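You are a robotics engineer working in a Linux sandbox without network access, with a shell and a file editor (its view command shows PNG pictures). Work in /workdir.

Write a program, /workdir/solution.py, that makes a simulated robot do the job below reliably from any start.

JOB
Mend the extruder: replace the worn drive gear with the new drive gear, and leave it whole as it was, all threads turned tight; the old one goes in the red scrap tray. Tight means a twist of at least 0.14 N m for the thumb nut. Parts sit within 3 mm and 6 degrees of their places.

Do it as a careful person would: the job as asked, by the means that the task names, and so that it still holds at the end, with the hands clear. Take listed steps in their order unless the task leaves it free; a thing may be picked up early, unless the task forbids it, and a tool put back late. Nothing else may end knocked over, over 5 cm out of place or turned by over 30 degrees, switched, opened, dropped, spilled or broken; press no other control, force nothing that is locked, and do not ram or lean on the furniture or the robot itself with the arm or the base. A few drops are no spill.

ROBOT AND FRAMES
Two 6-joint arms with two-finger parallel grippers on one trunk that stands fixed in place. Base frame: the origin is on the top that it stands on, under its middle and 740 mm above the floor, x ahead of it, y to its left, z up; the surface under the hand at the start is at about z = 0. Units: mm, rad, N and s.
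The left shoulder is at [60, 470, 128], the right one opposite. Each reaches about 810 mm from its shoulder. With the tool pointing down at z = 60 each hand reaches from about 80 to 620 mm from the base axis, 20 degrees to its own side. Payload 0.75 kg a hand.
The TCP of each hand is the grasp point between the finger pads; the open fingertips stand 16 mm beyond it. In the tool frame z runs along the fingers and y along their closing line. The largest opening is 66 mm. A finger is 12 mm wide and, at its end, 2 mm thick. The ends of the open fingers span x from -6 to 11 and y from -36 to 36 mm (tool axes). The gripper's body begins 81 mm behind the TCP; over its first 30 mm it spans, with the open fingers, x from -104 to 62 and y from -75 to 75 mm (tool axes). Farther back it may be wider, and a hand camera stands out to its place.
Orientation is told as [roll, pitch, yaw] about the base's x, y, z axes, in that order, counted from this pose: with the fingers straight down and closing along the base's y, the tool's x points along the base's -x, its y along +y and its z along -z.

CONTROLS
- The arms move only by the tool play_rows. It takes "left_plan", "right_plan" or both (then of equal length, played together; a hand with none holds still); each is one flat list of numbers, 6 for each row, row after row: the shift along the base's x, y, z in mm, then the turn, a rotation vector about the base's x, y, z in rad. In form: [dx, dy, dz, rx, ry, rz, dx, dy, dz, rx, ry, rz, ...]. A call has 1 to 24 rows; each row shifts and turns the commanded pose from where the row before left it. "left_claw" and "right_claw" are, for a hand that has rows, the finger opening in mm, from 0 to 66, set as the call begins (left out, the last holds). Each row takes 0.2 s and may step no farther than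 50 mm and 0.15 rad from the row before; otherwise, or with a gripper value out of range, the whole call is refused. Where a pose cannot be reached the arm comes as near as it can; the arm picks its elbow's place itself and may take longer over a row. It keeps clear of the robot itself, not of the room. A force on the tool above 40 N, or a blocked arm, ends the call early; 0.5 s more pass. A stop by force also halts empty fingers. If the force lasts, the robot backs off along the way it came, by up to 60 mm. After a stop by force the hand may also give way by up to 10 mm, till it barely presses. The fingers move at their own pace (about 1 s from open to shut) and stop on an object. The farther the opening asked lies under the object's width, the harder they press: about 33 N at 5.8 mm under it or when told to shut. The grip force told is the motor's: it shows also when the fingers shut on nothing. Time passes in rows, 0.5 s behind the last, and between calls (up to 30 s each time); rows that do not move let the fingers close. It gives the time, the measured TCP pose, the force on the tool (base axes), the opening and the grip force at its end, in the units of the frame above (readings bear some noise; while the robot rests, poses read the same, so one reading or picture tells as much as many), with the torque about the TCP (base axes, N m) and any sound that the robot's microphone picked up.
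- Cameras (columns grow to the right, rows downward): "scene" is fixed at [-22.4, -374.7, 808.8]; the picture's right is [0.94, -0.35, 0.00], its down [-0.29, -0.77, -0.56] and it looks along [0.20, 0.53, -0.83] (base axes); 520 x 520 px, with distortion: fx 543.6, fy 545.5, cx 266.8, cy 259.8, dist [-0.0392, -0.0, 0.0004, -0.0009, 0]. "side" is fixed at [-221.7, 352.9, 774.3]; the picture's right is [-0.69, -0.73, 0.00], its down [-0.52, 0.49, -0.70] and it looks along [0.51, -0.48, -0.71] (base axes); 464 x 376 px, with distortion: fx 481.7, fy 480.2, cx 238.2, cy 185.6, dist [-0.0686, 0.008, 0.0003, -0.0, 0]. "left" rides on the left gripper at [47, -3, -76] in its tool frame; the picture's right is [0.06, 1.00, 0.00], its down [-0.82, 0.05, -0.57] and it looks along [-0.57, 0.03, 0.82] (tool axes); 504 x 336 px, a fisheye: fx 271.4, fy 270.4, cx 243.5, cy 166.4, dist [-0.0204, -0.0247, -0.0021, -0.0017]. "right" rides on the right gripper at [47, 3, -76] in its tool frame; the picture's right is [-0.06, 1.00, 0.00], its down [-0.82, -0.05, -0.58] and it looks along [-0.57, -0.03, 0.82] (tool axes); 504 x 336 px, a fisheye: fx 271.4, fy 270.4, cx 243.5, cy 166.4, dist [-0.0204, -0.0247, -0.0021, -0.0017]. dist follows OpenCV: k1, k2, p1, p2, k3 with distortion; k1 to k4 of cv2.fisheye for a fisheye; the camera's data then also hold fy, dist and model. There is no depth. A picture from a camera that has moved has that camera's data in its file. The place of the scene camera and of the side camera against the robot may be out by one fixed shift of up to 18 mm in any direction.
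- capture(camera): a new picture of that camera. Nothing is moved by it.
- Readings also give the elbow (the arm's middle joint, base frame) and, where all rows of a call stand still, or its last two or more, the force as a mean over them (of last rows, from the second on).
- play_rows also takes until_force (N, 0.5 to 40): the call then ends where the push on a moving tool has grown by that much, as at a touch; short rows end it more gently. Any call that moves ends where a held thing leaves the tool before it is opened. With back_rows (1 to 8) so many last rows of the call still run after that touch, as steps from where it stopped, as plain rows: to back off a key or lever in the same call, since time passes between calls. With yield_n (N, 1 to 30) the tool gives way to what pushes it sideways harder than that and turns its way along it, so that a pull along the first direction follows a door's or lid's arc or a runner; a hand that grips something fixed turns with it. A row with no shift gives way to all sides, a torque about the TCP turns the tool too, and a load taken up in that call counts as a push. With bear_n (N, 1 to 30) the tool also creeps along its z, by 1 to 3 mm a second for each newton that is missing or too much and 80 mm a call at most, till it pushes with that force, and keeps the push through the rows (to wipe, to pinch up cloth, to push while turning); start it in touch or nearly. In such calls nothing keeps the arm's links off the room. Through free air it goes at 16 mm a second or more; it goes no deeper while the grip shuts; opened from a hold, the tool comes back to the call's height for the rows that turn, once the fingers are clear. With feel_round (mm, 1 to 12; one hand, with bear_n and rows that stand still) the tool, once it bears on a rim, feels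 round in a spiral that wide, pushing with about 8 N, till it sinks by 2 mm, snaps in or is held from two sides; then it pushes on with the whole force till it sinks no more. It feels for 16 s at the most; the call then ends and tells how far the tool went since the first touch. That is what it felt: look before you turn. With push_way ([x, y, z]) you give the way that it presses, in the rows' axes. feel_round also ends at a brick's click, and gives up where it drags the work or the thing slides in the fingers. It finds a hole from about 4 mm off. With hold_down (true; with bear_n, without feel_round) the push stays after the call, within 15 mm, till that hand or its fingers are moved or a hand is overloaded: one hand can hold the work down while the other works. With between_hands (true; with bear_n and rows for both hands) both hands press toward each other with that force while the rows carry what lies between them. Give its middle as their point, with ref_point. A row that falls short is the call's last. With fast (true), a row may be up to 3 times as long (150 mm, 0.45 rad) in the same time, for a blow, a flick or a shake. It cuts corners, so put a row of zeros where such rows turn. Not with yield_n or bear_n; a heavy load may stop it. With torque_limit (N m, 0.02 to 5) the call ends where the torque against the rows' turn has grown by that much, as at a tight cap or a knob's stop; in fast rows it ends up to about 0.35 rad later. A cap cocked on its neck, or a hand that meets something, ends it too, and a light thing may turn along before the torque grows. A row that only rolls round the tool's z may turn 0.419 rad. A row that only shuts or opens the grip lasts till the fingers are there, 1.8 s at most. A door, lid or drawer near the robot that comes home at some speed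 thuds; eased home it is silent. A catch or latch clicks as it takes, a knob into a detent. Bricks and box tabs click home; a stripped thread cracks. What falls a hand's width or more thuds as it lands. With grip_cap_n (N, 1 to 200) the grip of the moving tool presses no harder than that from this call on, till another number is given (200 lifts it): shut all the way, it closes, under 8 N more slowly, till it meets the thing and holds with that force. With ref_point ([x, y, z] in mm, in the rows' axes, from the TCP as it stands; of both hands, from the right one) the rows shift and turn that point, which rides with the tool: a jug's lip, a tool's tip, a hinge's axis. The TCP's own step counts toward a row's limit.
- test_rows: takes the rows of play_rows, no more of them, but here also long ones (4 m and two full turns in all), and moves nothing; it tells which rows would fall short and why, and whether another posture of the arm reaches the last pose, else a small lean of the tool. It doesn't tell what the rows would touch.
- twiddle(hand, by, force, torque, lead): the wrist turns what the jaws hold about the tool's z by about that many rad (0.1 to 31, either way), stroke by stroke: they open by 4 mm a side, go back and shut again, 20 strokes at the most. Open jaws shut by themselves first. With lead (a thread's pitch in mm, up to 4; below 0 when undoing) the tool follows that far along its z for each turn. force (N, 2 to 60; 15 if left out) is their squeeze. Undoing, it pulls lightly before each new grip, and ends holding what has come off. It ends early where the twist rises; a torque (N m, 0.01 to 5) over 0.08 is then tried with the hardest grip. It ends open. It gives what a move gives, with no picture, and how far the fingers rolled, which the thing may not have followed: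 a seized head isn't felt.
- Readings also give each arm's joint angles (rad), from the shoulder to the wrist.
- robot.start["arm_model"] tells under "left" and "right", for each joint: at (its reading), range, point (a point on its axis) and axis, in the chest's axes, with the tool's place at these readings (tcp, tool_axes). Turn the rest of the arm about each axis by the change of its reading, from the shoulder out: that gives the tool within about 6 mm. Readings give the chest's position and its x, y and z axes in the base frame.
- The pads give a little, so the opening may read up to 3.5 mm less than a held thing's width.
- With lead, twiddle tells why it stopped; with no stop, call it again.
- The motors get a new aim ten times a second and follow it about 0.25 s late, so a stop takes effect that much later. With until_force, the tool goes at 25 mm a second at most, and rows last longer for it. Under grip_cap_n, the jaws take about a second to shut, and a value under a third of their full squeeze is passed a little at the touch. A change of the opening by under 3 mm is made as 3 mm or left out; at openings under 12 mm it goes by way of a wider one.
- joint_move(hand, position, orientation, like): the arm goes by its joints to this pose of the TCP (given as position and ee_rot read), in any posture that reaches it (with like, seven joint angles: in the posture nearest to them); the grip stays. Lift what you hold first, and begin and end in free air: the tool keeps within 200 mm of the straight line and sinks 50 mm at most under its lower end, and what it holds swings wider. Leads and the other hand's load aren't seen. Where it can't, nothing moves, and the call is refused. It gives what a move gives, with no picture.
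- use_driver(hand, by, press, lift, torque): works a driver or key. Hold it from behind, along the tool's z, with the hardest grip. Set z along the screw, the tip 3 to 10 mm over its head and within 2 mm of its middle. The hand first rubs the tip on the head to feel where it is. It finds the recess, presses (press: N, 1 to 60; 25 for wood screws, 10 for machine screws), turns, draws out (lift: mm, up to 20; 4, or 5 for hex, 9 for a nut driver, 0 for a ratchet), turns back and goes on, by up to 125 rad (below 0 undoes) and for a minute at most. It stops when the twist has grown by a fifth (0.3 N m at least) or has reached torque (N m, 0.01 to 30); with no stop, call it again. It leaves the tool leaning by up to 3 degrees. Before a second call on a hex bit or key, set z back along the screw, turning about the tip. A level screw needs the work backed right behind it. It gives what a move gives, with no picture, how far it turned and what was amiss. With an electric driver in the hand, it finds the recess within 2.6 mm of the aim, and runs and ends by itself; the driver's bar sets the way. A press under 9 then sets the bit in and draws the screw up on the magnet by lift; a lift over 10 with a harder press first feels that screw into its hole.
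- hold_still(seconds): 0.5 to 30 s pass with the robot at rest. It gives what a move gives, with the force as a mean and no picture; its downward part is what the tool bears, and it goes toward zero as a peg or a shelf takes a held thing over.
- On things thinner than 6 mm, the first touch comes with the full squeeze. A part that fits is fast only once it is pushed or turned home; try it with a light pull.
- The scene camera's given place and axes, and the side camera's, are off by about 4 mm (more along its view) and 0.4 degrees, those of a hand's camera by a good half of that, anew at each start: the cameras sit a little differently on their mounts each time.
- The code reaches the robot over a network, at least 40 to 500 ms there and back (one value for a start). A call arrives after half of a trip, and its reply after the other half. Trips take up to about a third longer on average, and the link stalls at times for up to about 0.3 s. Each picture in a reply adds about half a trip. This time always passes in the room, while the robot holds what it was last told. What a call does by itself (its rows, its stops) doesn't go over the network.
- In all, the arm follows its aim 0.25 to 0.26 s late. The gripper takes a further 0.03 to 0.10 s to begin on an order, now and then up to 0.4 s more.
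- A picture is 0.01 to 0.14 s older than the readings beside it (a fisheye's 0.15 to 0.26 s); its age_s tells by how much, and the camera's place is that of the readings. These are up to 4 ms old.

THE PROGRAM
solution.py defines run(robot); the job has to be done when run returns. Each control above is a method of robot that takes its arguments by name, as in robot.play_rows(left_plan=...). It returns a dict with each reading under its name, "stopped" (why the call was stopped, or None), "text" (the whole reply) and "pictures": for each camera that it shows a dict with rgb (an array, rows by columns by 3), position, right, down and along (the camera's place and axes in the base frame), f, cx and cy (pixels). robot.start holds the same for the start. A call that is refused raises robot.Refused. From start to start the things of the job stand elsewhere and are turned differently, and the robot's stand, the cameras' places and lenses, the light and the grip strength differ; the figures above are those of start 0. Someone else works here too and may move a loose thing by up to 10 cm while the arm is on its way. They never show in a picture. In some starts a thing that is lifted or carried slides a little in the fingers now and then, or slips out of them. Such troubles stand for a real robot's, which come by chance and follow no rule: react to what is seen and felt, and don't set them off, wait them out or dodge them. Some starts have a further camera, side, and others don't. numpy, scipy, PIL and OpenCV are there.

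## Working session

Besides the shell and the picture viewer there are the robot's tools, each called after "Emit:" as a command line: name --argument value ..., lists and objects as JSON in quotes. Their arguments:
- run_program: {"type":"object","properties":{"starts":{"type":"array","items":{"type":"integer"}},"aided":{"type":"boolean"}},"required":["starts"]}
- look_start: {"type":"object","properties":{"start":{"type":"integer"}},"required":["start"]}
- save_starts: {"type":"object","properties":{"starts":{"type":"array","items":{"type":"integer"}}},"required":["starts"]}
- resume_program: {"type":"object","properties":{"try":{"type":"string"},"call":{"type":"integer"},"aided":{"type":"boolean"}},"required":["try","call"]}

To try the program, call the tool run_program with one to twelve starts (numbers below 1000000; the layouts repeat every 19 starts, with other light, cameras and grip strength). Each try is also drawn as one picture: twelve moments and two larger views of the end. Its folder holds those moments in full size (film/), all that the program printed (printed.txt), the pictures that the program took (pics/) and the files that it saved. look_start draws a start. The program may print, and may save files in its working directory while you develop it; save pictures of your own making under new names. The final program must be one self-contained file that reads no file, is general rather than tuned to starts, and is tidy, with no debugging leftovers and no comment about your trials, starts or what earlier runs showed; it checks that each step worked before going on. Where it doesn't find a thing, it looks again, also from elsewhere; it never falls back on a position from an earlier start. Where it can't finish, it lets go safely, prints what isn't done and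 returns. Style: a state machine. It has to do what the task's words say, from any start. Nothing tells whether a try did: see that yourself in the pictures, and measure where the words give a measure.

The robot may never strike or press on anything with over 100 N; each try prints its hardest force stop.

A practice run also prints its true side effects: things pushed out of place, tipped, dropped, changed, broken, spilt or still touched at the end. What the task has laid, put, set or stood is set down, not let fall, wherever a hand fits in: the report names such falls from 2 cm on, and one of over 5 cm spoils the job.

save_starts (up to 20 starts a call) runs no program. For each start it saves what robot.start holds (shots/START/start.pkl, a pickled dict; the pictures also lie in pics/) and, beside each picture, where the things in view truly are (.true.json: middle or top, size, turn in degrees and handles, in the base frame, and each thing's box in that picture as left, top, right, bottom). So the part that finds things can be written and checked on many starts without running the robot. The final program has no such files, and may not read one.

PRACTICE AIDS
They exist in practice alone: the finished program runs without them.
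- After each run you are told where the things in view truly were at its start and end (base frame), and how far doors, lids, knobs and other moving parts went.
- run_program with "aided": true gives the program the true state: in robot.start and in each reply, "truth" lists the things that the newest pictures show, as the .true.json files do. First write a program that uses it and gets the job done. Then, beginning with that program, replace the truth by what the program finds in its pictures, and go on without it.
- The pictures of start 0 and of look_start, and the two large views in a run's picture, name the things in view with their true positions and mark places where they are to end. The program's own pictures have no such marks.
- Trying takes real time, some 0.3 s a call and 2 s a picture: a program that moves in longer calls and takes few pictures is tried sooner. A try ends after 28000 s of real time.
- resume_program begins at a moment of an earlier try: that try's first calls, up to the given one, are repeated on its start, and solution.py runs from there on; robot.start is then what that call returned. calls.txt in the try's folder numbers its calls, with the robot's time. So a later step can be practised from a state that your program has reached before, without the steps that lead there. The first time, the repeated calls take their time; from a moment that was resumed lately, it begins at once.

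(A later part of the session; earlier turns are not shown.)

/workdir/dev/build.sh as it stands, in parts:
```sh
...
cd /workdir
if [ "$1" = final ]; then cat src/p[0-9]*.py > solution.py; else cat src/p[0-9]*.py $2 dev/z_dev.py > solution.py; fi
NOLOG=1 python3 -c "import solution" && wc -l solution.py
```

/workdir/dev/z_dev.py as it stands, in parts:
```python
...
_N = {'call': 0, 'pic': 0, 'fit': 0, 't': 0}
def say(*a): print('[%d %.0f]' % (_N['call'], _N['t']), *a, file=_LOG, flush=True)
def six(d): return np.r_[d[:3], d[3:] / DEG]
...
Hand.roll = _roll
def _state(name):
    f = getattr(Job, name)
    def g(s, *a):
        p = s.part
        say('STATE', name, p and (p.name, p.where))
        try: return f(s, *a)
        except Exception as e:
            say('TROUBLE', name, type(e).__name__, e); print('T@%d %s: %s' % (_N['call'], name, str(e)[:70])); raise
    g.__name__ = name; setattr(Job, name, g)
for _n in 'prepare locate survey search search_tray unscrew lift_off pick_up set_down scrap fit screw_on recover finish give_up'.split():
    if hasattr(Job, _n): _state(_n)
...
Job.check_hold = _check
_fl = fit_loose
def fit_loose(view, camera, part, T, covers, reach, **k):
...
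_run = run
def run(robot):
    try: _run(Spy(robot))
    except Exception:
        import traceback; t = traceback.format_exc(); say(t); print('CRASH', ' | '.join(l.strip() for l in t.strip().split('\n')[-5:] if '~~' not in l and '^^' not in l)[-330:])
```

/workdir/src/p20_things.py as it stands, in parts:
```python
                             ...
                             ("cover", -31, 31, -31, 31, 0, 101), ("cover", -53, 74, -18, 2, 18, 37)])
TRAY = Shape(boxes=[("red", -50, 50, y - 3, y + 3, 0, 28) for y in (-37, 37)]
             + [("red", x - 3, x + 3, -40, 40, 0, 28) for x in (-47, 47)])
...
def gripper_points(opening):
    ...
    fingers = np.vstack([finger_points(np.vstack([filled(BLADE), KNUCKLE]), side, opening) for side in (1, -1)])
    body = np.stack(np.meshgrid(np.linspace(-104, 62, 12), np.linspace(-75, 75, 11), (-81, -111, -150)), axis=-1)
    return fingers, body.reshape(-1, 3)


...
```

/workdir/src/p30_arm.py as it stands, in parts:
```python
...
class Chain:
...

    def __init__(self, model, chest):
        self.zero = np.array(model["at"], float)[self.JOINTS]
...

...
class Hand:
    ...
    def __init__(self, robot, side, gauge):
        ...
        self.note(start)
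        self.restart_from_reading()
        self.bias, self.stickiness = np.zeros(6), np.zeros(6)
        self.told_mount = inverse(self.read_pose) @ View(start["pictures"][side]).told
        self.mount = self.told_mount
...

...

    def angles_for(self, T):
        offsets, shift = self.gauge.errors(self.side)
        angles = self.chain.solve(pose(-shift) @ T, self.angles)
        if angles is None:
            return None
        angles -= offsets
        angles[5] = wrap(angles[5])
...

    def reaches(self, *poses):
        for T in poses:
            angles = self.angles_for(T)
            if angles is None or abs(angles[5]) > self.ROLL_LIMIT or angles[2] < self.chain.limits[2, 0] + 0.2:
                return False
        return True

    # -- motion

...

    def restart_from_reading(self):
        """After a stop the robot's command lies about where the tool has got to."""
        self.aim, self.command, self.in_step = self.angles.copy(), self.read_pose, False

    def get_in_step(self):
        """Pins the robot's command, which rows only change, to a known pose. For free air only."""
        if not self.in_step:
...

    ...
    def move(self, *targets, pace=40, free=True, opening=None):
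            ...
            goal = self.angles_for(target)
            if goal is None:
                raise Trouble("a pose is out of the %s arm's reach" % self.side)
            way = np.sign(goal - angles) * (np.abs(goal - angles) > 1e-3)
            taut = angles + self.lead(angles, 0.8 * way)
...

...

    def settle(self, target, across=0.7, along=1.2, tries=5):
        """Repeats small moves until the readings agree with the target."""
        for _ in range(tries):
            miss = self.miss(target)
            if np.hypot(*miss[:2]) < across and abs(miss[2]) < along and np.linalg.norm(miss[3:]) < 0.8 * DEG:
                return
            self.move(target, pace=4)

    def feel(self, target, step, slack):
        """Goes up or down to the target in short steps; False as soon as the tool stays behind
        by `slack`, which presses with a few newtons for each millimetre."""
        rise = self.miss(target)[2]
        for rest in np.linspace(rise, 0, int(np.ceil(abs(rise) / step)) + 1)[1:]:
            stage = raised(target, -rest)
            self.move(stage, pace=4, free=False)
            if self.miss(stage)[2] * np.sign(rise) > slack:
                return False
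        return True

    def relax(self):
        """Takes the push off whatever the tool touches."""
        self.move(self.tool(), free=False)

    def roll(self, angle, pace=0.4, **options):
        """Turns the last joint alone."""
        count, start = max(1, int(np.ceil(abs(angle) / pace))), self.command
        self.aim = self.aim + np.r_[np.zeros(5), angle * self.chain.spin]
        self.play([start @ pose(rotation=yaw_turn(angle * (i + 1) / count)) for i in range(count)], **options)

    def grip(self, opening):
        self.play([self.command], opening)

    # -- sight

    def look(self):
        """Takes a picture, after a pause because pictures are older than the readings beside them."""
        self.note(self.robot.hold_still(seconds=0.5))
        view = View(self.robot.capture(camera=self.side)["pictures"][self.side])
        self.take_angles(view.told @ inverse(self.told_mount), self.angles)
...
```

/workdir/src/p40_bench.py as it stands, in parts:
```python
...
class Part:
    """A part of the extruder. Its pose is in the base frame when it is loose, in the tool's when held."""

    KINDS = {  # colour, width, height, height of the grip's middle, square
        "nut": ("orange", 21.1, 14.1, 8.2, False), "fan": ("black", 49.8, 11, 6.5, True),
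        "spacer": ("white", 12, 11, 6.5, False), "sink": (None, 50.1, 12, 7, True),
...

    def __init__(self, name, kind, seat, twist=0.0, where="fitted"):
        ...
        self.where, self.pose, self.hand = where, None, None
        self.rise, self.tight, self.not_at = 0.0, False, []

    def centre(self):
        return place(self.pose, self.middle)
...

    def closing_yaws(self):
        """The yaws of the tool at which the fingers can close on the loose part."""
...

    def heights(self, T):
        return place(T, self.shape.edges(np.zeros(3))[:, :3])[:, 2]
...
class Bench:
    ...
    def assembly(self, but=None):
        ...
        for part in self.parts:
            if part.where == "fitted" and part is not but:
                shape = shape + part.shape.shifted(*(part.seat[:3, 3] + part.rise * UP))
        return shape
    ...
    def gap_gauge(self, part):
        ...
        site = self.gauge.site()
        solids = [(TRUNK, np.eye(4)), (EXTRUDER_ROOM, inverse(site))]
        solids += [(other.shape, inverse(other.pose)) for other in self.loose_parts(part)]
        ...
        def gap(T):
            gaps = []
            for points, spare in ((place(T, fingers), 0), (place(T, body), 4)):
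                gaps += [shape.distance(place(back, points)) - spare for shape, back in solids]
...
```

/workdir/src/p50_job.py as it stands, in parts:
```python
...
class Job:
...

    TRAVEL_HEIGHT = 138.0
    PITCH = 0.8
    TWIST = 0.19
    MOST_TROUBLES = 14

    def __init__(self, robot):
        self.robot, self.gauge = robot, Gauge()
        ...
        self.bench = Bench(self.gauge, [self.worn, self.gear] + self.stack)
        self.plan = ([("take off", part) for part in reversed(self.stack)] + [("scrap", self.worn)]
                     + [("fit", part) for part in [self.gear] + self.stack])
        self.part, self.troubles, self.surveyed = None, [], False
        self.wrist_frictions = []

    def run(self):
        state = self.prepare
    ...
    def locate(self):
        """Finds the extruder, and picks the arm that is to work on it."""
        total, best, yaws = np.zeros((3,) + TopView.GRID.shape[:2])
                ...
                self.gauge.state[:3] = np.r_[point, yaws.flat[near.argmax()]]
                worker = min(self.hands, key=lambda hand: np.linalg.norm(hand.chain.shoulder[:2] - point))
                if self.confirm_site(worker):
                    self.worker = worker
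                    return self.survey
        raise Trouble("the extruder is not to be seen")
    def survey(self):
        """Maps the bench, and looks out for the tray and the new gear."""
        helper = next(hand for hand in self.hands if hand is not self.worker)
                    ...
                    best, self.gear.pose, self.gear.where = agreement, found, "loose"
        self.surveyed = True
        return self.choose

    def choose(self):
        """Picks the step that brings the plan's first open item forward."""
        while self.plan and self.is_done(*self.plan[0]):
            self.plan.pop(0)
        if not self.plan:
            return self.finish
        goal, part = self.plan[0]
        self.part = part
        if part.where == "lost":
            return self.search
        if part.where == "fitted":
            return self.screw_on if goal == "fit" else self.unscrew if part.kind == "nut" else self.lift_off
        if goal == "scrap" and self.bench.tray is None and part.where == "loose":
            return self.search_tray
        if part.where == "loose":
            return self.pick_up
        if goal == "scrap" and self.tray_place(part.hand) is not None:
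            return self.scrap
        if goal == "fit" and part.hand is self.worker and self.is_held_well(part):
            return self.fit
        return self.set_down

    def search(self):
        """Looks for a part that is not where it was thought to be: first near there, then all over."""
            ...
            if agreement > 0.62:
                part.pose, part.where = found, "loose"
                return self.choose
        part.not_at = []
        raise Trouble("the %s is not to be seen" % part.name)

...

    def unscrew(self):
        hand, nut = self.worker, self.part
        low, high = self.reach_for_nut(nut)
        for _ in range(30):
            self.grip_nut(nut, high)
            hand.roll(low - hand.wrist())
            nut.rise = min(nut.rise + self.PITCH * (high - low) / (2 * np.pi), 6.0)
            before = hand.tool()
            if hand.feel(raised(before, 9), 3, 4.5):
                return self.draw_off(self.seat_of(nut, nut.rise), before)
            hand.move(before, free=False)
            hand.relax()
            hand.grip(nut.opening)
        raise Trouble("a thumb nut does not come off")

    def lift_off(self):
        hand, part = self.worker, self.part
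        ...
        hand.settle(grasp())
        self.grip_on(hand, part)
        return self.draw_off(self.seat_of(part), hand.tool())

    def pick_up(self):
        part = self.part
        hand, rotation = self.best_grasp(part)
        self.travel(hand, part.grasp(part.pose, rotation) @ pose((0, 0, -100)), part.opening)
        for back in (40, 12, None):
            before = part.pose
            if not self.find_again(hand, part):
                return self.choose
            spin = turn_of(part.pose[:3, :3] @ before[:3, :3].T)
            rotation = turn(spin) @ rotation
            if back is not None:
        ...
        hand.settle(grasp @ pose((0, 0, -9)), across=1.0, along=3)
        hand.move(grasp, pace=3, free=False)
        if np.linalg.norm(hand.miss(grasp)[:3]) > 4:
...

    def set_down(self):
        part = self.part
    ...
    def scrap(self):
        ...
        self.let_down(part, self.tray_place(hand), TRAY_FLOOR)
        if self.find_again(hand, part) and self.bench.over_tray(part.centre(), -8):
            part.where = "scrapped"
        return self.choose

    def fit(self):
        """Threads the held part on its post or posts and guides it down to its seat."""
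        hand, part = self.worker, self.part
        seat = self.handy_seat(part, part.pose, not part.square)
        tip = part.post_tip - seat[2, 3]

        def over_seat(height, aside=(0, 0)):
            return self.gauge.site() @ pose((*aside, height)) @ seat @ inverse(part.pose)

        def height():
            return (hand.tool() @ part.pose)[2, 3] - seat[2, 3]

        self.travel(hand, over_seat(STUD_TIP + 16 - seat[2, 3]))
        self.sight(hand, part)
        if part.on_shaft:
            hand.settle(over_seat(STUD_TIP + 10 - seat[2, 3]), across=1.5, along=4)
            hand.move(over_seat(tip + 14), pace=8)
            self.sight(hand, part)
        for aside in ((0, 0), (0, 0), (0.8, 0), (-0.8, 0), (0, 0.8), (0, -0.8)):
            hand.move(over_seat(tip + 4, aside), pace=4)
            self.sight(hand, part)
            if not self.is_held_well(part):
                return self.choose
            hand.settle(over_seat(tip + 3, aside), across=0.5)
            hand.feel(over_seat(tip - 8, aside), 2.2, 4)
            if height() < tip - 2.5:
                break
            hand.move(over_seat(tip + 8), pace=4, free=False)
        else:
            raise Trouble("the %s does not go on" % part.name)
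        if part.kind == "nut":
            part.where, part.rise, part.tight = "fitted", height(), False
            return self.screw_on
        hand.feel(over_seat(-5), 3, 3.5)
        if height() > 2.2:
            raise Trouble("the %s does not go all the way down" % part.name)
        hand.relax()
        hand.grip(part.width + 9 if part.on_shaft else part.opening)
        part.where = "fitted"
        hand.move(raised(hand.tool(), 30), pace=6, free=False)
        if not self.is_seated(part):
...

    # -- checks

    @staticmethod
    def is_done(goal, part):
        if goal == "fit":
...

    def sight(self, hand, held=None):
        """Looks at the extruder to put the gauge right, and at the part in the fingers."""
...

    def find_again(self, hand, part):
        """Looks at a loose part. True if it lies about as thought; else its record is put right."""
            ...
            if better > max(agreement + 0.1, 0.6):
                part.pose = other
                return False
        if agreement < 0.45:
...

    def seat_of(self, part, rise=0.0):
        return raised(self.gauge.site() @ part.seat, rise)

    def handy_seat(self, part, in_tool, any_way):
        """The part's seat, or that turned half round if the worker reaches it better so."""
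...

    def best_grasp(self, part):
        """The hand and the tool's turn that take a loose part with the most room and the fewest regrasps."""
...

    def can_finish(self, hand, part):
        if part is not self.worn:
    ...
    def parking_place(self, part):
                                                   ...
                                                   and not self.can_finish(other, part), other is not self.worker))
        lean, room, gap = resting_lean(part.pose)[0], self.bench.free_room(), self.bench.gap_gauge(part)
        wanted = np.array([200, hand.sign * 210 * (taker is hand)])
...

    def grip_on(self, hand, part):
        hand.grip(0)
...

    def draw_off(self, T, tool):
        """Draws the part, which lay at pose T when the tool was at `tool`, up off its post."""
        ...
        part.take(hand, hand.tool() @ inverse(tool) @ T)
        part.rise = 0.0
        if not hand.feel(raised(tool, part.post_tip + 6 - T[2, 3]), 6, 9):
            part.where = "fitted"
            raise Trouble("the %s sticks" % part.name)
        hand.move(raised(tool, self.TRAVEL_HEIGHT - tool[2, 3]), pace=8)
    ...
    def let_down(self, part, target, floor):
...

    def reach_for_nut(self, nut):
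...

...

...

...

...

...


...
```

```bash
cd /workdir; python3 - <<'E'
import re,glob
import numpy as np
for d in sorted(glob.glob('runs/015_start*')):
    L=open(d+'/log.txt').read().split('\n'); out=[];cur=[];fr=[];sq=[];tot=0
    for l in L:
        m=re.search(r'roll (\S+) got (\S+) (\{.*?\}) at \[(.*?)\] F \[(.*?)\] M \[(.*?)\] op (\S+)',l)
        if 'grip 0 ->' in l and float(l.split('->')[1].split()[0])>5: sq.append(float(l.split('->')[1].split()[1]))
        if 'STATE screw_on' in l: tot=0
        if m:
            M=float(m[6].split()[2])
            if float(m[7])>30: fr.append(abs(M))
            elif m[1]=='0.07': cur.append(int(100*M))
            elif float(m[1])>0: tot+=float(m[2])
        elif cur: out.append((round(tot,1),cur)); cur=[]
    if out: print(d[9:],'fr %.3f med %.3f'%(np.mean(fr),np.median(fr)),'squeeze %.0f'%np.median(sq),out)
E
```

```text
start1 fr 0.025 med 0.025 squeeze 33 [(37.4, [22, 25, 28]), (38.3, [19, 24]), (38.3, [24, 26])]
start11 fr 0.029 med 0.030 squeeze 33 [(43.1, [22, 22]), (38.2, [23, 27])]
start12 fr 0.050 med 0.040 squeeze 33 [(2.7, [18, 21, 24, 28, 31]), (38.5, [26, 27])]
start2 fr 0.030 med 0.030 squeeze 33 [(11.4, [10, 19, 20, 20, 18, 14, 19, 11, 10, 14, 10, 11, 12, 11, 10]), (37.1, [18, 22, 22])]
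start4 fr 0.029 med 0.025 squeeze 33 [(43.3, [28, 26]), (3.2, [5, 2, 5, 1, 4, 0, 5, 4, 3, 2, 2, 2, 3, 1, 5]), (42.3, [28, 32])]
start5 fr 0.028 med 0.030 squeeze 33 [(43.1, [18, 23, 24]), (3.6, [2, 5, 3, 3, 3, 3, 3, 3, 4, 4, 3, 1, 3, 4, 2]), (42.6, [17, 21, 24, 34])]
start6 fr 0.036 med 0.030 squeeze 33 [(42.7, [24, 28]), (41.0, [21, 23, 24])]
start7 fr 0.035 med 0.020 squeeze 33 [(40.9, [20, 24, 28]), (6.1, [21, 24, 28])]
```

```bash
cd /workdir; cp -r src /tmp/src_015; python3 - <<'E'
def sub(p,old,new,cnt=1):
    s=open(p).read(); assert s.count(old)>=1,(p,old[:60]); open(p,'w').write(s.replace(old,new) if cnt==0 else s.replace(old,new,cnt))
def between(p,a,b,new):
    s=open(p).read(); i=s.index(a); j=s.index(b,i); open(p,'w').write(s[:i]+new+s[j:])
p='src/p30_arm.py'
sub(p,'''        self.restart_from_reading()
        self.bias, self.stickiness = np.zeros(6), np.zeros(6)
''','''        self.bias, self.stickiness = np.zeros((2, 6))
        self.restart_from_reading()
''')
between(p,'    def restart_from_reading','    def get_in_step','''    def restart_from_reading(self):
        """After a stop the robot holds the tool about where it has got to."""
        self.aim = self.angles + self.lead(self.angles, 0)
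        self.command, self.in_step = self.chain.forward(self.aim)[0], False

''')
between(p,'    def settle','    def roll','''    def settle(self, target, across=0.7, along=1.2, tries=5):
        """Repeats small moves until the readings agree with the target."""
        for _ in range(tries):
            miss = self.miss(target)
            if np.hypot(*miss[:2]) < across and abs(miss[2]) < along and np.linalg.norm(miss[3:]) < 0.8 * DEG:
                return
            self.move(target, pace=4)
            if np.linalg.norm(self.miss(target)[:3]) > 9:
                raise Trouble("something holds the %s arm back" % self.side)

    def feel(self, target, step, slack, line=UP):
        """Goes to the target along the line in short steps; False as soon as something holds the tool back.
        Friction alone leaves it behind too, so it takes `slack` millimetres together with a force, or more without."""
        length = self.miss(target)[:3] @ line
        ahead = np.sign(length) * line
        for rest in np.linspace(length, 0, int(np.ceil(abs(length) / step)) + 1)[1:]:
            stage = pose(-rest * line) @ target
            self.move(stage, pace=4, free=False)
            if self.miss(stage)[:3] @ ahead > slack + 3 * (self.force @ ahead > -4):
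                return False
        return True

    def seek_hole(self):
        """Bears down lightly and feels round until what the fingers hold sinks."""
        below = self.chain.forward(self.angles_for(raised(self.tool(), -10)))[0]
        way = unit(below[:3, 3] - self.read_pose[:3, 3])
        self.play([self.command] * 2, bear_n=4, feel_round=3, push_way=[float(v) for v in way])
        self.restart_from_reading()

    def relax(self):
        """Takes the push off whatever the tool touches."""
        first, self.aim = self.aim, self.angles + self.lead(self.angles, 0)
        self.play(self.stretch(first, self.aim, 20))

    def lift(self, height):
        self.move(raised(self.tool(), height), pace=6, free=False)

''')
sub(p,'''    def angles_for(self, T):
        offsets, shift = self.gauge.errors(self.side)
        angles = self.chain.solve(pose(-shift) @ T, self.angles)
        if angles is None:
            return None
''','''    def angles_for(self, T):
        offsets, shift = self.gauge.errors(self.side)
        angles = self.chain.solve(pose(-shift) @ T, self.angles)
        if angles is None:
            raise Trouble("a pose is out of the %s arm's reach" % self.side)
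''')
between(p,'    def reaches','    # -- motion','''    def reaches(self, *poses):
        try:
            postures = [self.angles_for(T) for T in poses]
        except Trouble:
            return False
        return all(abs(angles[5]) < self.ROLL_LIMIT and angles[2] > self.chain.limits[2, 0] + 0.2 for angles in postures)

''')
sub(p,'''            if goal is None:
                raise Trouble("a pose is out of the %s arm's reach" % self.side)
''','')

p='src/p20_things.py'
sub(p,'''TRAY = Shape(''','''STUD_ROOM = Shape(rods=[("cover", x, y, 5, 30, STUD_TIP) for x, y in STUDS])
TRAY = Shape(''')
sub(p,'''    body = np.stack(np.meshgrid(np.linspace(-104, 62, 12), np.linspace(-75, 75, 11), (-81, -111, -150)), axis=-1)
    return fingers, body.reshape(-1, 3)''','''    body = np.stack(np.meshgrid(np.linspace(-104, 62, 18), np.linspace(-75, 75, 16), (-81, -111, -150)), axis=-1)
    rim = np.ones(body.shape[:3], bool)
    rim[1:-1, 1:-1, 1:] = False
    return fingers, body[rim]''')

p='src/p40_bench.py'
sub(p,'''    """A part of the extruder. Its pose is in the base frame when it is loose, in the tool's when held."""
''','''    """A part of the extruder. `where` is "fitted", "started" (a nut that is not tight), "askew" (on its post,
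    but not as it should be), "held", "loose", "lost" or "scrapped". `pose` is in the tool's frame while it is
    held, else in the base frame. On its post it lies `offset` off its seat, in the extruder's axes."""
''')
sub(p,'"nut": ("orange", 21.1, 14.1, 8.2, False)','"nut": ("orange", 21.1, 14.1, 9.5, False)')
sub(p,'''        self.rise, self.tight, self.not_at = 0.0, False, []

''','''        self.offset, self.not_at = np.zeros(3), []

    def is_on_post(self):
        return self.where in ("fitted", "started", "askew")

''')
between(p,'    def closing_yaws','    def heights','''    def closing_yaws(self, T):
        """The yaws of the tool at which the fingers can close on the part at pose T."""
        if not self.square and abs(T[2, 2]) > 0.7:
            return np.arange(0, 2 * np.pi, 15 * DEG)
        faces = T[:3, :2].T if self.square else [np.cross(UP, T[:3, 2])]
        return [np.arctan2(face[1], face[0]) + side * np.pi / 2 for face in faces if abs(face[2]) < 0.5 for side in (1, -1)]

    def flipped(self, T):
        return T @ pose(self.middle, turn((np.pi, 0, 0))) @ pose(-self.middle)

    def lacking(self, T):
        """How many quarter turns the part, at pose T, is from standing as it has to."""
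        return 0 if self.kind == "worn" else int(round(np.arccos(np.clip(T[2, 2], -1, 1)) / (np.pi / 2)))

    def found_at(self, T):
        """Notes the part as loose at pose T; of the turns that look alike, it keeps that nearest to its last."""
        if self.square and self.pose is not None:
            alike = [T @ pose(rotation=yaw_turn(yaw)) for yaw in np.arange(0, 6, np.pi / (2 if self.kind == "fan" else 1))]
            T = min(alike, key=lambda other: np.linalg.norm(difference(other, self.pose)[3:]))
        self.where, self.pose = "loose", T

    def grasp(self, T, rotation):
        """The tool's pose, turned as given, with its pads on the part at pose T."""
        centre, heights = place(T, self.middle), self.heights(T)
        if T[2, 2] > 0.7:
            centre[2] = heights.min() + self.hold
        else:
            centre += T[:3, 2] * (1, 1, 0) * min(3.0, self.hold + 1 - self.middle[2])
            centre[2] = max(centre[2] + 1, heights.max() - 12)
        tool = pose(centre, rotation) @ pose(-self.pad)
        return raised(tool, max(0.0, heights.min() + 2.2 - place(tool, BLADE)[:, 2].min()))

''')
sub(p,'''            if part.where == "fitted" and part is not but:
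                shape = shape + part.shape.shifted(*(part.seat[:3, 3] + part.rise * UP))''','''            if part.is_on_post() and part is not but:
                shape = shape + part.shape.shifted(*(part.seat[:3, 3] + part.offset))''')
sub(p,"(EXTRUDER_ROOM, inverse(site))]","(self.assembly() + STUD_ROOM, inverse(site))]")
sub(p,"(place(T, body), 4))","(place(T, body), 2))")

p='src/p50_job.py'
between(p,'    TRAVEL_HEIGHT = 138.0','    def __init__','''    TRAVEL_HEIGHT = 138.0
    PITCH, THREAD = 0.7, 4.2
    TWIST, LEAST_TWIST = 0.21, 0.16
    MOST_TROUBLES = 16

''')
between(p,'        self.plan = (','    def run','''        self.part, self.troubles, self.surveyed = None, [], False
        self.wrist_frictions = []

''')
sub(p,'''                worker = min(self.hands, key=lambda hand: np.linalg.norm(hand.chain.shoulder[:2] - point))
                if self.confirm_site(worker):
                    self.worker = worker
''','''                if self.confirm_site(self.nearer_hand()):
                    self.worker = self.busy
''')
sub(p,'''"""Finds the extruder, and picks the arm that is to work on it."""''','''"""Finds the extruder."""''')
sub(p,'''"""Maps the bench, and looks out for the tray and the new gear."""''','''"""Maps the bench, looks out for the tray and the new gear, and picks the arm for the work."""''')
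sub(p,'''        self.surveyed = True
        return self.choose
''','''        self.worker, self.surveyed = self.nearer_hand(), True
        return self.choose
''')
between(p,'    def choose','    def search(self)','''    def choose(self):
        """Picks the step that brings the first open item forward."""
        if not self.open_items():
            return self.inspect
        goal, part = self.open_items()[0]
        self.part = part
        if part.where == "lost":
            return self.search
        if part.where == "started" and goal == "fit":
            return self.screw_on
        if part.is_on_post():
            return self.unscrew if part.kind == "nut" else self.lift_off
        if goal == "scrap" and self.bench.tray is None and part.where == "loose":
            return self.search_tray
        if part.where == "loose":
            return self.pick_up
        if goal == "scrap" and self.tray_place(part.hand) is not None:
            return self.scrap
        if goal == "fit" and part.hand is self.worker and self.is_held_well(part):
            return self.fit
        return self.set_down

''')
sub(p,'''                part.pose, part.where = found, "loose"
                return self.choose
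        part.not_at = []
''','''                part.found_at(found)
                self.note_if_scrapped()
                return self.choose
        part.not_at = []
        if part.pose is not None and np.linalg.norm((part.centre() - self.seat_of(part)[:3, 3])[:2]) < 40:
            part.where = "askew"
''')
between(p,'    def unscrew','    def lift_off','''    def unscrew(self):
        hand, nut = self.worker, self.part
        low, high = self.reach_for_nut(nut)
        for stroke in range(30):
            self.grip_nut(nut, high)
            if stroke > 0 or nut.offset[2] < self.THREAD:
                nut.where = "started"
                self.turn_nut(nut, low)
            before = hand.tool()
            if hand.feel(raised(before, 9), 3, 4.5):
                return self.draw_off(self.seat_of(nut), before)
            hand.move(before, free=False)
            self.let_go_of_nut(nut)
        raise Trouble("a thumb nut does not come off")

''')
sub(p,'''        self.grip_on(hand, part)
        return self.draw_off(self.seat_of(part), hand.tool())''','''        self.grip_on(hand, part, self.seat_of(part))
        return self.draw_off(self.seat_of(part), hand.tool())''')
sub(p,'''        hand, rotation = self.best_grasp(part)
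''','''        hand, rotation, part.pose, _ = self.best_grasp(part, part.pose)
''')
between(p,'        hand.move(grasp, pace=3, free=False)','    def set_down','''        if not hand.feel(grasp, 5, 4, grasp[:3, 2]):
            raise Trouble("the fingers do not get down beside the " + part.name)
        hand.settle(grasp, across=1.0, along=1.0, tries=3)
        self.grip_on(hand, part, part.pose)
        part.take(hand, part.pose)
        hand.lift(25)
        self.check_hold(part)
        return self.choose

''')
sub(p,'''        if self.find_again(hand, part) and self.bench.over_tray(part.centre(), -8):
            part.where = "scrapped"
        return self.choose
''','''        self.find_again(hand, part)
        self.note_if_scrapped()
        return self.choose
''')
between(p,'    def fit(self)','    # -- checks','''    def fit(self):
        """Threads the held part on its post or posts and guides it down to its seat."""
        hand, part = self.worker, self.part
        seat = self.handy_seat(part, part.pose, not part.square)
        tip = part.post_tip - seat[2, 3]

        def over_seat(height):
            return self.gauge.site() @ raised(seat, height) @ inverse(part.pose)

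        def height():
            return -hand.miss(over_seat(0))[2]

        self.travel(hand, over_seat(STUD_TIP + 16 - seat[2, 3]))
        self.sight(hand, part)
        if part.on_shaft:
            hand.settle(over_seat(STUD_TIP + 10 - seat[2, 3]), across=1.5, along=4)
            hand.move(over_seat(tip + 14), pace=8)
            self.sight(hand, part)
        hand.move(over_seat(tip + 5), pace=4)
        self.sight(hand, part)
        if not self.is_held_well(part):
            hand.move(over_seat(STUD_TIP + 16 - seat[2, 3]), pace=8)
            return self.choose
        hand.settle(over_seat(tip + 3), across=0.5)
        hand.feel(over_seat(tip - 8), 2.2, 3)
        if height() > tip - 2.5:
            hand.seek_hole()
        if height() > tip - 2.5 or np.hypot(*hand.miss(over_seat(0))[:2]) > 5:
            raise Trouble("the %s does not go on" % part.name)
        if part.kind == "nut":
            part.where, part.offset = "started", UP * self.THREAD
            return self.screw_on
        hand.feel(over_seat(-6), 3, 3.5)
        hand.relax()
        self.sight(hand, part)
        if height() > (9.5 if part.on_shaft else 2.5) or np.hypot(*hand.miss(over_seat(0))[:2]) > 4:
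            raise Trouble("the %s does not go all the way down" % part.name)
        hand.grip(part.width + 9 if part.on_shaft else part.opening)
        part.where = "askew"
        hand.lift(30)
        return self.check_seat

    def screw_on(self):
        hand, nut = self.worker, self.part
        held = nut.is_between(hand)
        low, high = self.stroke_range(nut) if held else self.reach_for_nut(nut)
        wanted = self.TWIST
        for stroke in range(30):
            if stroke > 0 or not held:
                self.grip_nut(nut, low)
            hand.move(raised(hand.tool(), -1), free=False)
            self.turn_nut(nut, high, pace=0.3, torque_limit=0.12)
            twist = self.tighten(high, wanted) if hand.stopped else 0.0
            self.let_go_of_nut(nut)
            if twist > wanted:
                nut.where, nut.offset = "askew", np.zeros(3)
                hand.lift(22)
                return self.check_seat
            if twist > 0.12:
                wanted = max(self.LEAST_TWIST, wanted - 0.015)
        nut.where = "askew"
        raise Trouble("a thumb nut does not get tight")

    # -- states that end a step or the job

    def check_seat(self):
        part = self.part
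        self.worker.get_in_step()
        if not self.is_seated(part):
            raise Trouble("the %s does not sit in its place" % part.name)
        part.where = "fitted"
        return self.choose

    def inspect(self):
        """A last look at the whole extruder."""
        self.travel(self.worker, pose((0, -self.worker.sign * 60, -40)) @ self.viewpoint(self.worker))
        for part in self.stack[-3:]:
            if not self.is_seated(part):
                part.where = "askew"
                raise Trouble("the %s does not sit in its place" % part.name)
        return self.finish

    def finish(self):
        for hand in self.hands:
            self.travel(hand, hand.home)
        print("The new gear is fitted, the extruder is whole and tight, and the worn gear lies in the tray.")

    def recover(self):
        """Lets go of what is fixed, gets into free air, and finds out what the hands still hold."""
        for hand in self.hands if self.busy is None else [self.busy]:
            hand.bias, hand.stickiness = np.zeros((2, 6))
            hand.relax()
            part = self.held_by(hand)
            if part is not None and not part.is_between(hand):
                self.note_slip(part)
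            elif part is not None and hand.tool()[2, 3] < self.TRAVEL_HEIGHT - 12:
                if not hand.feel(raised(hand.tool(), 12), 4, 7):
                    hand.relax()
                    self.note_slip(part)
            if self.held_by(hand) is None and self.part is not None:
                hand.grip(np.clip(self.part.width + 9, hand.opening, 66))
            if hand.tool()[2, 3] < self.TRAVEL_HEIGHT - 5:
                hand.lift(self.TRAVEL_HEIGHT - hand.tool()[2, 3])
            hand.get_in_step()
        if self.worker is None:
            return self.prepare
        return self.choose if self.surveyed else self.survey

    def give_up(self):
        """Sets down what is held, draws the hands back, and tells what is left."""
        for step in (self.recover, self.set_down, lambda: self.travel(self.busy, self.busy.home)):
            try:
                if step != self.set_down or self.held_by(self.busy) is not None:
                    step()
            except (Trouble, self.robot.Refused):
                pass
        items = ["%s the %s" % (goal, part.name) for goal, part in self.open_items()] or ["the last check"]
        print("Not done: %s. Last trouble: %s." % (", ".join(items), self.troubles[-1]))

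''')
between(p,'    @staticmethod\n    def is_done','    @staticmethod\n    def is_held_well','''    def open_items(self):
        """What is still to be done, in order."""
        items = [("scrap", self.worn)] if self.worn.where != "scrapped" else []
        items += [("fit", part) for part in [self.gear] + self.stack if part.where != "fitted"]
        level = items[0][1].seat[2, 3] if items else np.inf
        return [("take off", part) for part in self.stack[::-1] if part.seat[2, 3] > level and part.where != "loose"] + items

    def held_by(self, hand):
        return next((part for part in self.bench.parts if part.where == "held" and part.hand is hand), None)

    def note_slip(self, part):
        """The part has left the fingers; over its post, it is taken to have gone on that."""
        part.pose = part.hand.tool() @ part.pose
        offset = place(inverse(self.gauge.site()), part.pose[:3, 3]) - part.seat[:3, 3]
        part.where = "askew" if np.hypot(*offset[:2]) < 4 and part.pose[2, 3] < part.post_tip else "lost"
        part.offset = UP * self.THREAD * (part.kind == "nut")

    def note_if_scrapped(self):
        if self.worn.where == "loose" and self.bench.over_tray(self.worn.centre(), -7):
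            self.worn.where = "scrapped"

''')
between(p,'    def sight(self','    def find_again','''    def sight(self, hand, part=None):
        """Looks at the extruder to put the gauge right. The part, held or newly put on, is not relied on for it."""
        view, covers = hand.look(), hand.finger_covers()
        if part is not None and part.where == "held":
            self.check_hold(part, view)
            covers.append((part.shape, inverse(hand.mount) @ part.pose))
        elif part is not None:
            covers.append((part.shape, inverse(hand.camera()) @ self.seat_of(part)))
        shape = self.bench.assembly(part)
        if not (hand.sight_extruder(view, shape, covers) or hand.sight_extruder(view, shape, covers, 25)):
            raise Trouble("the extruder cannot be made out")
        return view

    def is_seated(self, part):
        """Measures how far a part on its post lies off its seat."""
        hand = self.worker
        view, camera, site = self.sight(hand, part), hand.camera(), self.gauge.site()
        covers = hand.finger_covers() + [(self.bench.assembly(part), inverse(camera) @ site)]
        play = 1.0 if part.square else 0.5
        prior = doubt((play, play, 1.5 if part.square else 3), (0.5, 0.5, 2), camera[:3, :3].T)
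        fits = [fit_shape(view, part.shape, inverse(camera) @ site @ raised(part.seat, rise), prior, 0, covers, part.middle)
                for rise in (0, 4, 8)]
        fit = max(fits, key=lambda fit: fit.agreement + 0.1 * (fit is fits[0]))
        part.offset = (inverse(site) @ camera @ fit.seen)[:3, 3] - part.seat[:3, 3]
        seated = fit.agreement > 0.2 and np.hypot(*part.offset[:2]) < 2.5 and part.offset[2] < 2.5
        part.offset = np.r_[np.clip(part.offset[:2], -1, 1) * part.square, 0 if seated else max(0, part.offset[2])]
        return seated

''')
sub(p,'''                part.pose = other
                return False''','''                part.found_at(other)
                return False''')
between(p,'    def seat_of','    def handy_seat','''    def nearer_hand(self):
        return min(self.hands, key=lambda hand: np.linalg.norm(hand.chain.shoulder[:2] - self.gauge.state[:2]))

    def seat_of(self, part):
        return self.gauge.site() @ pose(part.offset) @ part.seat

''')
between(p,'    def best_grasp','    def can_finish','''    def best_grasp(self, part, T):
        """The hand and the tool's turn that take a part at pose T with the most room and the fewest regrasps;
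        also the part's pose as that grasp reads it, and the quarter turns that it will lack when set down."""
        gap, options = self.bench.gap_gauge(part), []
        for T in (T, part.flipped(T)) if part.kind == "spacer" else (T,):
            for lean in np.r_[np.array([0, -5, 5, -22, 22]) * DEG, LEANS if part.lacking(T) else ()]:
                for yaw in part.closing_yaws(T):
                    grasp = part.grasp(T, leaning(yaw, lean))
                    lacking = part.lacking(T) and resting_lean(grasp[:3, :3].T @ T[:3, :3])[1]
                    room = min(gap(grasp @ pose((0, 0, -back))) for back in (0, 50, 100))
                    cost = 4 * max(0, 8 - room) + 25 * abs(lean) + 2 * (lean > 0) + 70 * lacking
                    options += [(cost + 2 * hand.awkwardness(grasp) + 9 * (not self.can_finish(hand, part)),
                                 hand, grasp, T, lacking) for hand in self.hands if room > 0.5]
        for _, hand, grasp, T, lacking in sorted(options, key=lambda option: option[0]):
            above = grasp @ pose((0, 0, -100))
            if hand.reaches(grasp, above, raised(above, self.TRAVEL_HEIGHT - above[2, 3])):
                return hand, grasp[:3, :3], T, lacking
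        raise Trouble("there is no way to grasp the " + part.name)

''')
between(p,'        lean, room, gap = resting_lean(part.pose)[0]','    @staticmethod\n    def standing','''        (lean, lacking), room, gap = resting_lean(part.pose), self.bench.free_room(), self.bench.gap_gauge(part)
        lacking *= part.kind != "worn"
        wanted = np.array([200, hand.sign * 210 * (taker is hand)])
        spots = TopView.GRID[::6, ::6].reshape(-1, 2)
        spots = spots[(spots[:, 0] > 100) & (spots[:, 0] < 330) & (np.abs(spots[:, 1]) < 335)]
        spots = spots[np.argsort(np.linalg.norm(spots - wanted, axis=1))]
        for spare, least_gap in ((30, 10), (16, 6), (8, 3)):
            for spot in spots[room[TopView.cells(spots)] > part.radius + spare][::3 if lacking else 1]:
                if not taker.reaches(down((*spot, self.TRAVEL_HEIGHT), taker.yaw)):
                    continue
                for yaw in (0, 0.8, -0.8, 1.6, -1.6) if abs(lean) > 10 * DEG or lacking else (0,):
                    target = self.standing(part, spot, leaning(hand.yaw + yaw, lean), 0.0)
                    if gap(target) > least_gap and hand.reaches(target, raised(target, 125)):
                        if not lacking or self.can_right(part, target @ part.pose):
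                            return target
        raise Trouble("there is no free spot for the " + part.name)

    def can_right(self, part, T):
        try:
            return self.best_grasp(part, T)[3] < part.lacking(T)
        except Trouble:
            return False

''')
between(p,'    def grip_on','    def draw_off','''    def grip_on(self, hand, part, T):
        """Closes the fingers on the part, which should be at pose T."""
        hand.grip(0)
        if hand.opening < 3:
            part.where, part.pose = "lost", T
        if not part.is_between(hand):
            raise Trouble("the fingers did not close on the " + part.name)

''')
sub(p,'''        part.rise = 0.0
        if not hand.feel(raised(tool, part.post_tip + 6 - T[2, 3]), 6, 9):
            part.where = "fitted"
''','''        part.offset = np.zeros(3)
        if not hand.feel(raised(tool, part.post_tip + 6 - T[2, 3]), 6, 9):
''')
sub(p,"        hand.move(raised(hand.tool(), 35), pace=8, free=False)\n","        hand.lift(35)\n")
between(p,'    def reach_for_nut','def run(robot)','''    def reach_for_nut(self, nut):
        """Brings the open fingers over a nut on its stud; gives the span in which the wrist may turn."""
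        hand = self.worker
        self.travel(hand, raised(nut.grasp(self.seat_of(nut), leaning(hand.yaw, 0)), 28), nut.opening)
        self.sight(hand)
        hand.move(raised(nut.grasp(self.seat_of(nut), leaning(hand.yaw, 0)), 10), pace=6)
        return self.stroke_range(nut)

    def grip_nut(self, nut, angle):
        """Turns the open fingers back to the wrist's angle, centres them on the stud and grips the nut."""
        hand = self.worker
        hand.roll(angle - hand.wrist(), torque_limit=0.35)
        if hand.stopped:
            raise Trouble("the open fingers have met something")
        self.wrist_frictions.append(abs(hand.twist()))
        self.sight(hand)
        rotation = hand.tool()[:3, :3]
        hand.settle(nut.grasp(self.seat_of(nut), turn(np.cross(rotation[:, 2], -UP)) @ rotation), 1.0, 1.5, 4)
        self.grip_on(hand, nut, self.seat_of(nut))

    def turn_nut(self, nut, angle, **options):
        hand, start = self.worker, self.worker.wrist()
        hand.roll(angle - start, **options)
        nut.offset[2] = np.clip(nut.offset[2] - self.PITCH * (hand.wrist() - start) / (2 * np.pi), 0, self.THREAD)

    def tighten(self, limit, wanted):
        """Turns the gripped nut on in short steps; gives the highest twist that two steps running have met."""
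        hand, last, best = self.worker, 0.0, 0.0
        for _ in range(15):
            if best > wanted or hand.wrist() > limit:
                break
            hand.roll(0.07)
            twist = hand.twist() - np.mean(self.wrist_frictions)
            last, best = twist, max(best, min(last, twist))
        return best

    def let_go_of_nut(self, nut):
        self.worker.grip(nut.opening)
        self.worker.lift(8)


''')

p='dev/z_dev.py'
sub(p,"screw_on recover finish","screw_on check_seat inspect recover finish")
sub(p,'''        try: return f(s, *a)
''','''        if name not in ('recover', 'finish', 'give_up', 'prepare', 'locate', 'survey'): dump(s, name)
        try: return f(s, *a)
''')
sub(p,'''def _state(name):''','''import zlib, copy
def dump(job, name):
    r = job.robot; job.robot = None
    for h in job.hands: h.robot = None
    b = job.bench; v = b.bare_votes, b.votes; b.bare_votes, b.votes = [x.astype(np.float16) for x in v]
    open('job_%04d_%s.z' % (_N['call'], name), 'wb').write(zlib.compress(pickle.dumps(job)))
    b.bare_votes, b.votes = v; job.robot = r
    for h in job.hands: h.robot = r
class _U(pickle.Unpickler):
    def find_class(s, m, n): return globals()[n] if n in ('Job', 'Hand', 'Gauge', 'Chain', 'Part', 'Bench', 'Shape') else super().find_class(m, n)
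def undump(data, robot):
    import io
    job = _U(io.BytesIO(zlib.decompress(data))).load(); job.robot = robot
    for h in job.hands: h.robot = robot
    b = job.bench; b.bare_votes, b.votes = b.bare_votes.astype(float), b.votes.astype(float)
    for p in b.parts: p.shape = SHAPES[p.kind]
    return job
def _state(name):''')
sub(p,'''    try: _run(Spy(robot))
''','''    try:
        if 'RESUME' in globals():
            import base64
            _N['call'] = RESUME[0]; job = undump(base64.b64decode(RESUME[2]), Spy(robot)); job.prepare = getattr(job, RESUME[1])
            _STOP[0] = RESUME[3]; job.run()
        else: _run(Spy(robot))
    except Halt: pass
''')
sub(p,'''        p = s.part
''','''        p = s.part
        if _N['call'] > _STOP[0]: raise Halt()
''')
sub(p,"def say(*a)","_STOP = [1e9]\nclass Halt(BaseException): pass\ndef say(*a)")
sub(p,'''_fl = fit_loose''','''_is = Job.is_seated
def _seated(s, p):
    r = _is(s, p); say('  seated', p.name, r, p.offset); return r
Job.is_seated = _seated
_sh = Hand.seek_hole
def _seek(s):
    a = s.tool()[:3, 3]; _sh(s); say('  seek went', s.tool()[:3, 3] - a, 'F', s.force)
Hand.seek_hole = _seek
_fl = fit_loose''')
E
cat > dev/resume.sh <<'E'
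#!/bin/bash
# resume.sh run call [calls to run] [extra]: builds solution.py to go on from the state dumped at that call
cd /workdir; f=$(ls runs/$1/job_$(printf %04d $2)_*.z | tail -1); n=${f##*job_????_}; n=${n%.z}
echo "RESUME = ($2, '$n', '$(base64 -w0 $f)', $2 + ${3:-100000})" > /tmp/_resume.py; [ -n "$4" ] && cat $4 >> /tmp/_resume.py
dev/build.sh dev /tmp/_resume.py; echo $f
E
chmod +x dev/resume.sh; dev/build.sh dev; python3 -m pyflakes solution.py 2>/dev/null | head; grep -n "\.rise\|\.tight\b\|self.plan\|roll_freely" src/*.py
```

```text
1954 solution.py
src/p10_view.py:249:        self.planes = ConvexHull(corners).equations
src/p10_view.py:252:        slope = rays @ self.planes[:, :3].T
src/p10_view.py:253:        t = -(self.planes[:, :3] @ eye + self.planes[:, 3]) / np.where(np.abs(slope) < 1e-9, 1e-9, slope)
```

```bash
cd /workdir; cat > /tmp/a2.py <<'E'
import sys,time; sys.path.insert(0,'/workdir/dev')
from lib import *
class Fake:
    def __init__(s,n): s.start=pickle.load(open(f'shots/{n}/start.pkl','rb'))
def mk(n,site):
    j=Job(Fake(n)); j.gauge.state[:2]=site; j.worker=j.nearer_hand(); j.bench.bare_votes[:]=1; j.bench.votes[:]=1
    for p in j.stack+[j.worn]: p.where='lost'
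    return j
def show(j,p):
    t=time.time()
    try: h,R,T,l=j.best_grasp(p,p.pose)
    except Trouble as e: print(e); return
    g=p.grasp(T,R); gap=j.bench.gap_gauge(p)
    print(h.side,'z',R[:,2],'x',R[:,0],'lacking',l,'gap %.1f'%gap(g),'%.1fs'%(time.time()-t)); return h,R,T
j=mk(8,(155,30)); g=j.gear
for d in ((0,0),(-4,0),(4,0),(0,5),(-3,-4)):
    g.where='loose'; g.pose=pose((86+d[0],7+d[1],0)); show(j,g)
j=mk(10,(255,80)); g=j.gear
for az in (-27,153):
    print('az',az)
    g.where='loose'; g.pose=g.resting((230,148),yaw_turn(az*DEG)@turn((0,np.pi/2,0)))
    for k in range(3):
        h,R,T=show(j,g); G=g.grasp(T,R); h.angles=h.angles_for(G); g.take(h,T); t=time.time()
        P=j.parking_place(g); print('  in tool',g.centre(),'well',j.is_held_well(g),'park',P[:3,3],P[:3,2],'tips z',place(P,BLADE)[:,2].min().round(1),'%.1fs'%(time.time()-t))
        if j.is_held_well(g): break
        g.pose=P@g.pose; g.where='loose'; print('  now',g.pose[:3,2])
for kind in (1,3,4,0):
  p=j.stack[kind]; print(p.name,'upside down'); p.where='loose'; p.pose=p.resting((200,250),yaw_turn(.3)@turn((0,np.pi/(2 if kind==1 else 1),0))); g.where='lost'
  for k in range(4):
        r=show(j,p)
        if r is None: break
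        h,R,T=r; G=p.grasp(T,R); h.angles=h.angles_for(G); p.take(h,T); t=time.time()
        if j.is_held_well(p): break
        P=j.parking_place(p); print('  park',P[:3,3],P[:3,2],'tips z',place(P,BLADE)[:,2].min().round(1),'%.1fs'%(time.time()-t))
        p.pose=P@p.pose; p.where='loose'
  p.where='lost'
E
python3 /tmp/a2.py
```

```text
left z [ 0.  0. -1.] x [-1.  0.  0.] lacking 0 gap 1.6 1.0s
there is no way to grasp the new gear
left z [ 0.  0. -1.] x [-0.97 -0.26  0.  ] lacking 0 gap 3.2 1.1s
left z [ 0.  0. -1.] x [-0.97 -0.26  0.  ] lacking 0 gap 2.0 0.8s
left z [-0.08  0.02 -1.  ] x [-0.96  0.26  0.09] lacking 0 gap 1.1 0.8s
az -27
left z [ 0.33 -0.17 -0.93] x [ 0.83 -0.42  0.37] lacking 1 gap 9.8 0.1s
  in tool [-0.66  0.   10.8 ] well False park [193.53 209.6   18.25] [ 0.27  0.26 -0.93] tips z 3.8 0.2s
  now [0.72 0.7  0.  ]
left z [-0.44 -0.43 -0.79] x [-0.57 -0.55  0.62] lacking 0 gap 58.5 0.1s
  in tool [ 4.25  0.   13.63] well False park [196.   220.13  20.74] [ 0.   -0.79 -0.62] tips z 4.5 0.0s
  now [ 0. -0.  1.]
left z [ 0.  0. -1.] x [0. 1. 0.] lacking 0 gap 8.4 0.9s
  in tool [ 2.5  0.  15.2] well True park [196.  221.5  24.2] [ 0. -0. -1.] tips z 9.0 0.0s
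az 153
left z [ 0.55 -0.28 -0.79] x [ 0.7  -0.36  0.62] lacking 0 gap 13.2 0.2s
  in tool [ 4.25  0.   13.63] well False park [196.   220.13  20.74] [ 0.   -0.79 -0.62] tips z 4.5 0.0s
  now [ 0. -0.  1.]
left z [ 0.  0. -1.] x [0. 1. 0.] lacking 0 gap 8.4 1.1s
  in tool [ 2.5  0.  15.2] well True park [196.  221.5  24.2] [ 0. -0. -1.] tips z 9.0 0.1s
spacer upside down
left z [ 0.59  0.18 -0.79] x [0.75 0.23 0.62] lacking 0 gap 57.2 0.3s
  park [202.31 218.13  16.24] [-0.57 -0.55 -0.62] tips z -0.0 0.1s
left z [ 0.  0. -1.] x [0.5  0.87 0.  ] lacking 0 gap 8.4 2.0s
fan upside down
left z [ 0.59  0.18 -0.79] x [0.75 0.23 0.62] lacking 1 gap 57.2 0.2s
  park [202.67 218.47  33.64] [-0.57 -0.55 -0.62] tips z 17.4 0.4s
left z [ 0.44  0.43 -0.79] x [0.57 0.55 0.62] lacking 0 gap 30.6 0.1s
  park [210.37 225.95  16.04] [-0.57 -0.55 -0.62] tips z -0.2 0.0s
left z [ 0.  0. -1.] x [0.72 0.7  0.  ] lacking 0 gap 25.8 0.2s
thumb nut upside down
left z [ 0.31  0.53 -0.79] x [0.39 0.68 0.62] lacking 1 gap 17.0 1.0s
  park [202.94 218.74  17.32] [-0.57 -0.55 -0.62] tips z 1.1 0.1s
left z [ 0.44  0.43 -0.79] x [0.57 0.55 0.62] lacking 0 gap 25.5 0.1s
  park [202.94 218.74  16.82] [-0.57 -0.55 -0.62] tips z 0.6 0.0s
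left z [ 0.  0. -1.] x [-0.26  0.97  0.  ] lacking 0 gap 9.7 0.7s
heat sink upside down
left z [ 0.59  0.18 -0.79] x [0.75 0.23 0.62] lacking 1 gap 57.2 0.2s
  park [202.31 218.13  33.79] [-0.57 -0.55 -0.62] tips z 17.5 0.4s
left z [ 0.44  0.43 -0.79] x [0.57 0.55 0.62] lacking 0 gap 30.7 0.1s
  park [210.48 226.06  16.74] [-0.57 -0.55 -0.62] tips z 0.5 0.0s
left z [ 0.  0. -1.] x [0.72 0.7  0.  ] lacking 0 gap 25.9 0.2s
```

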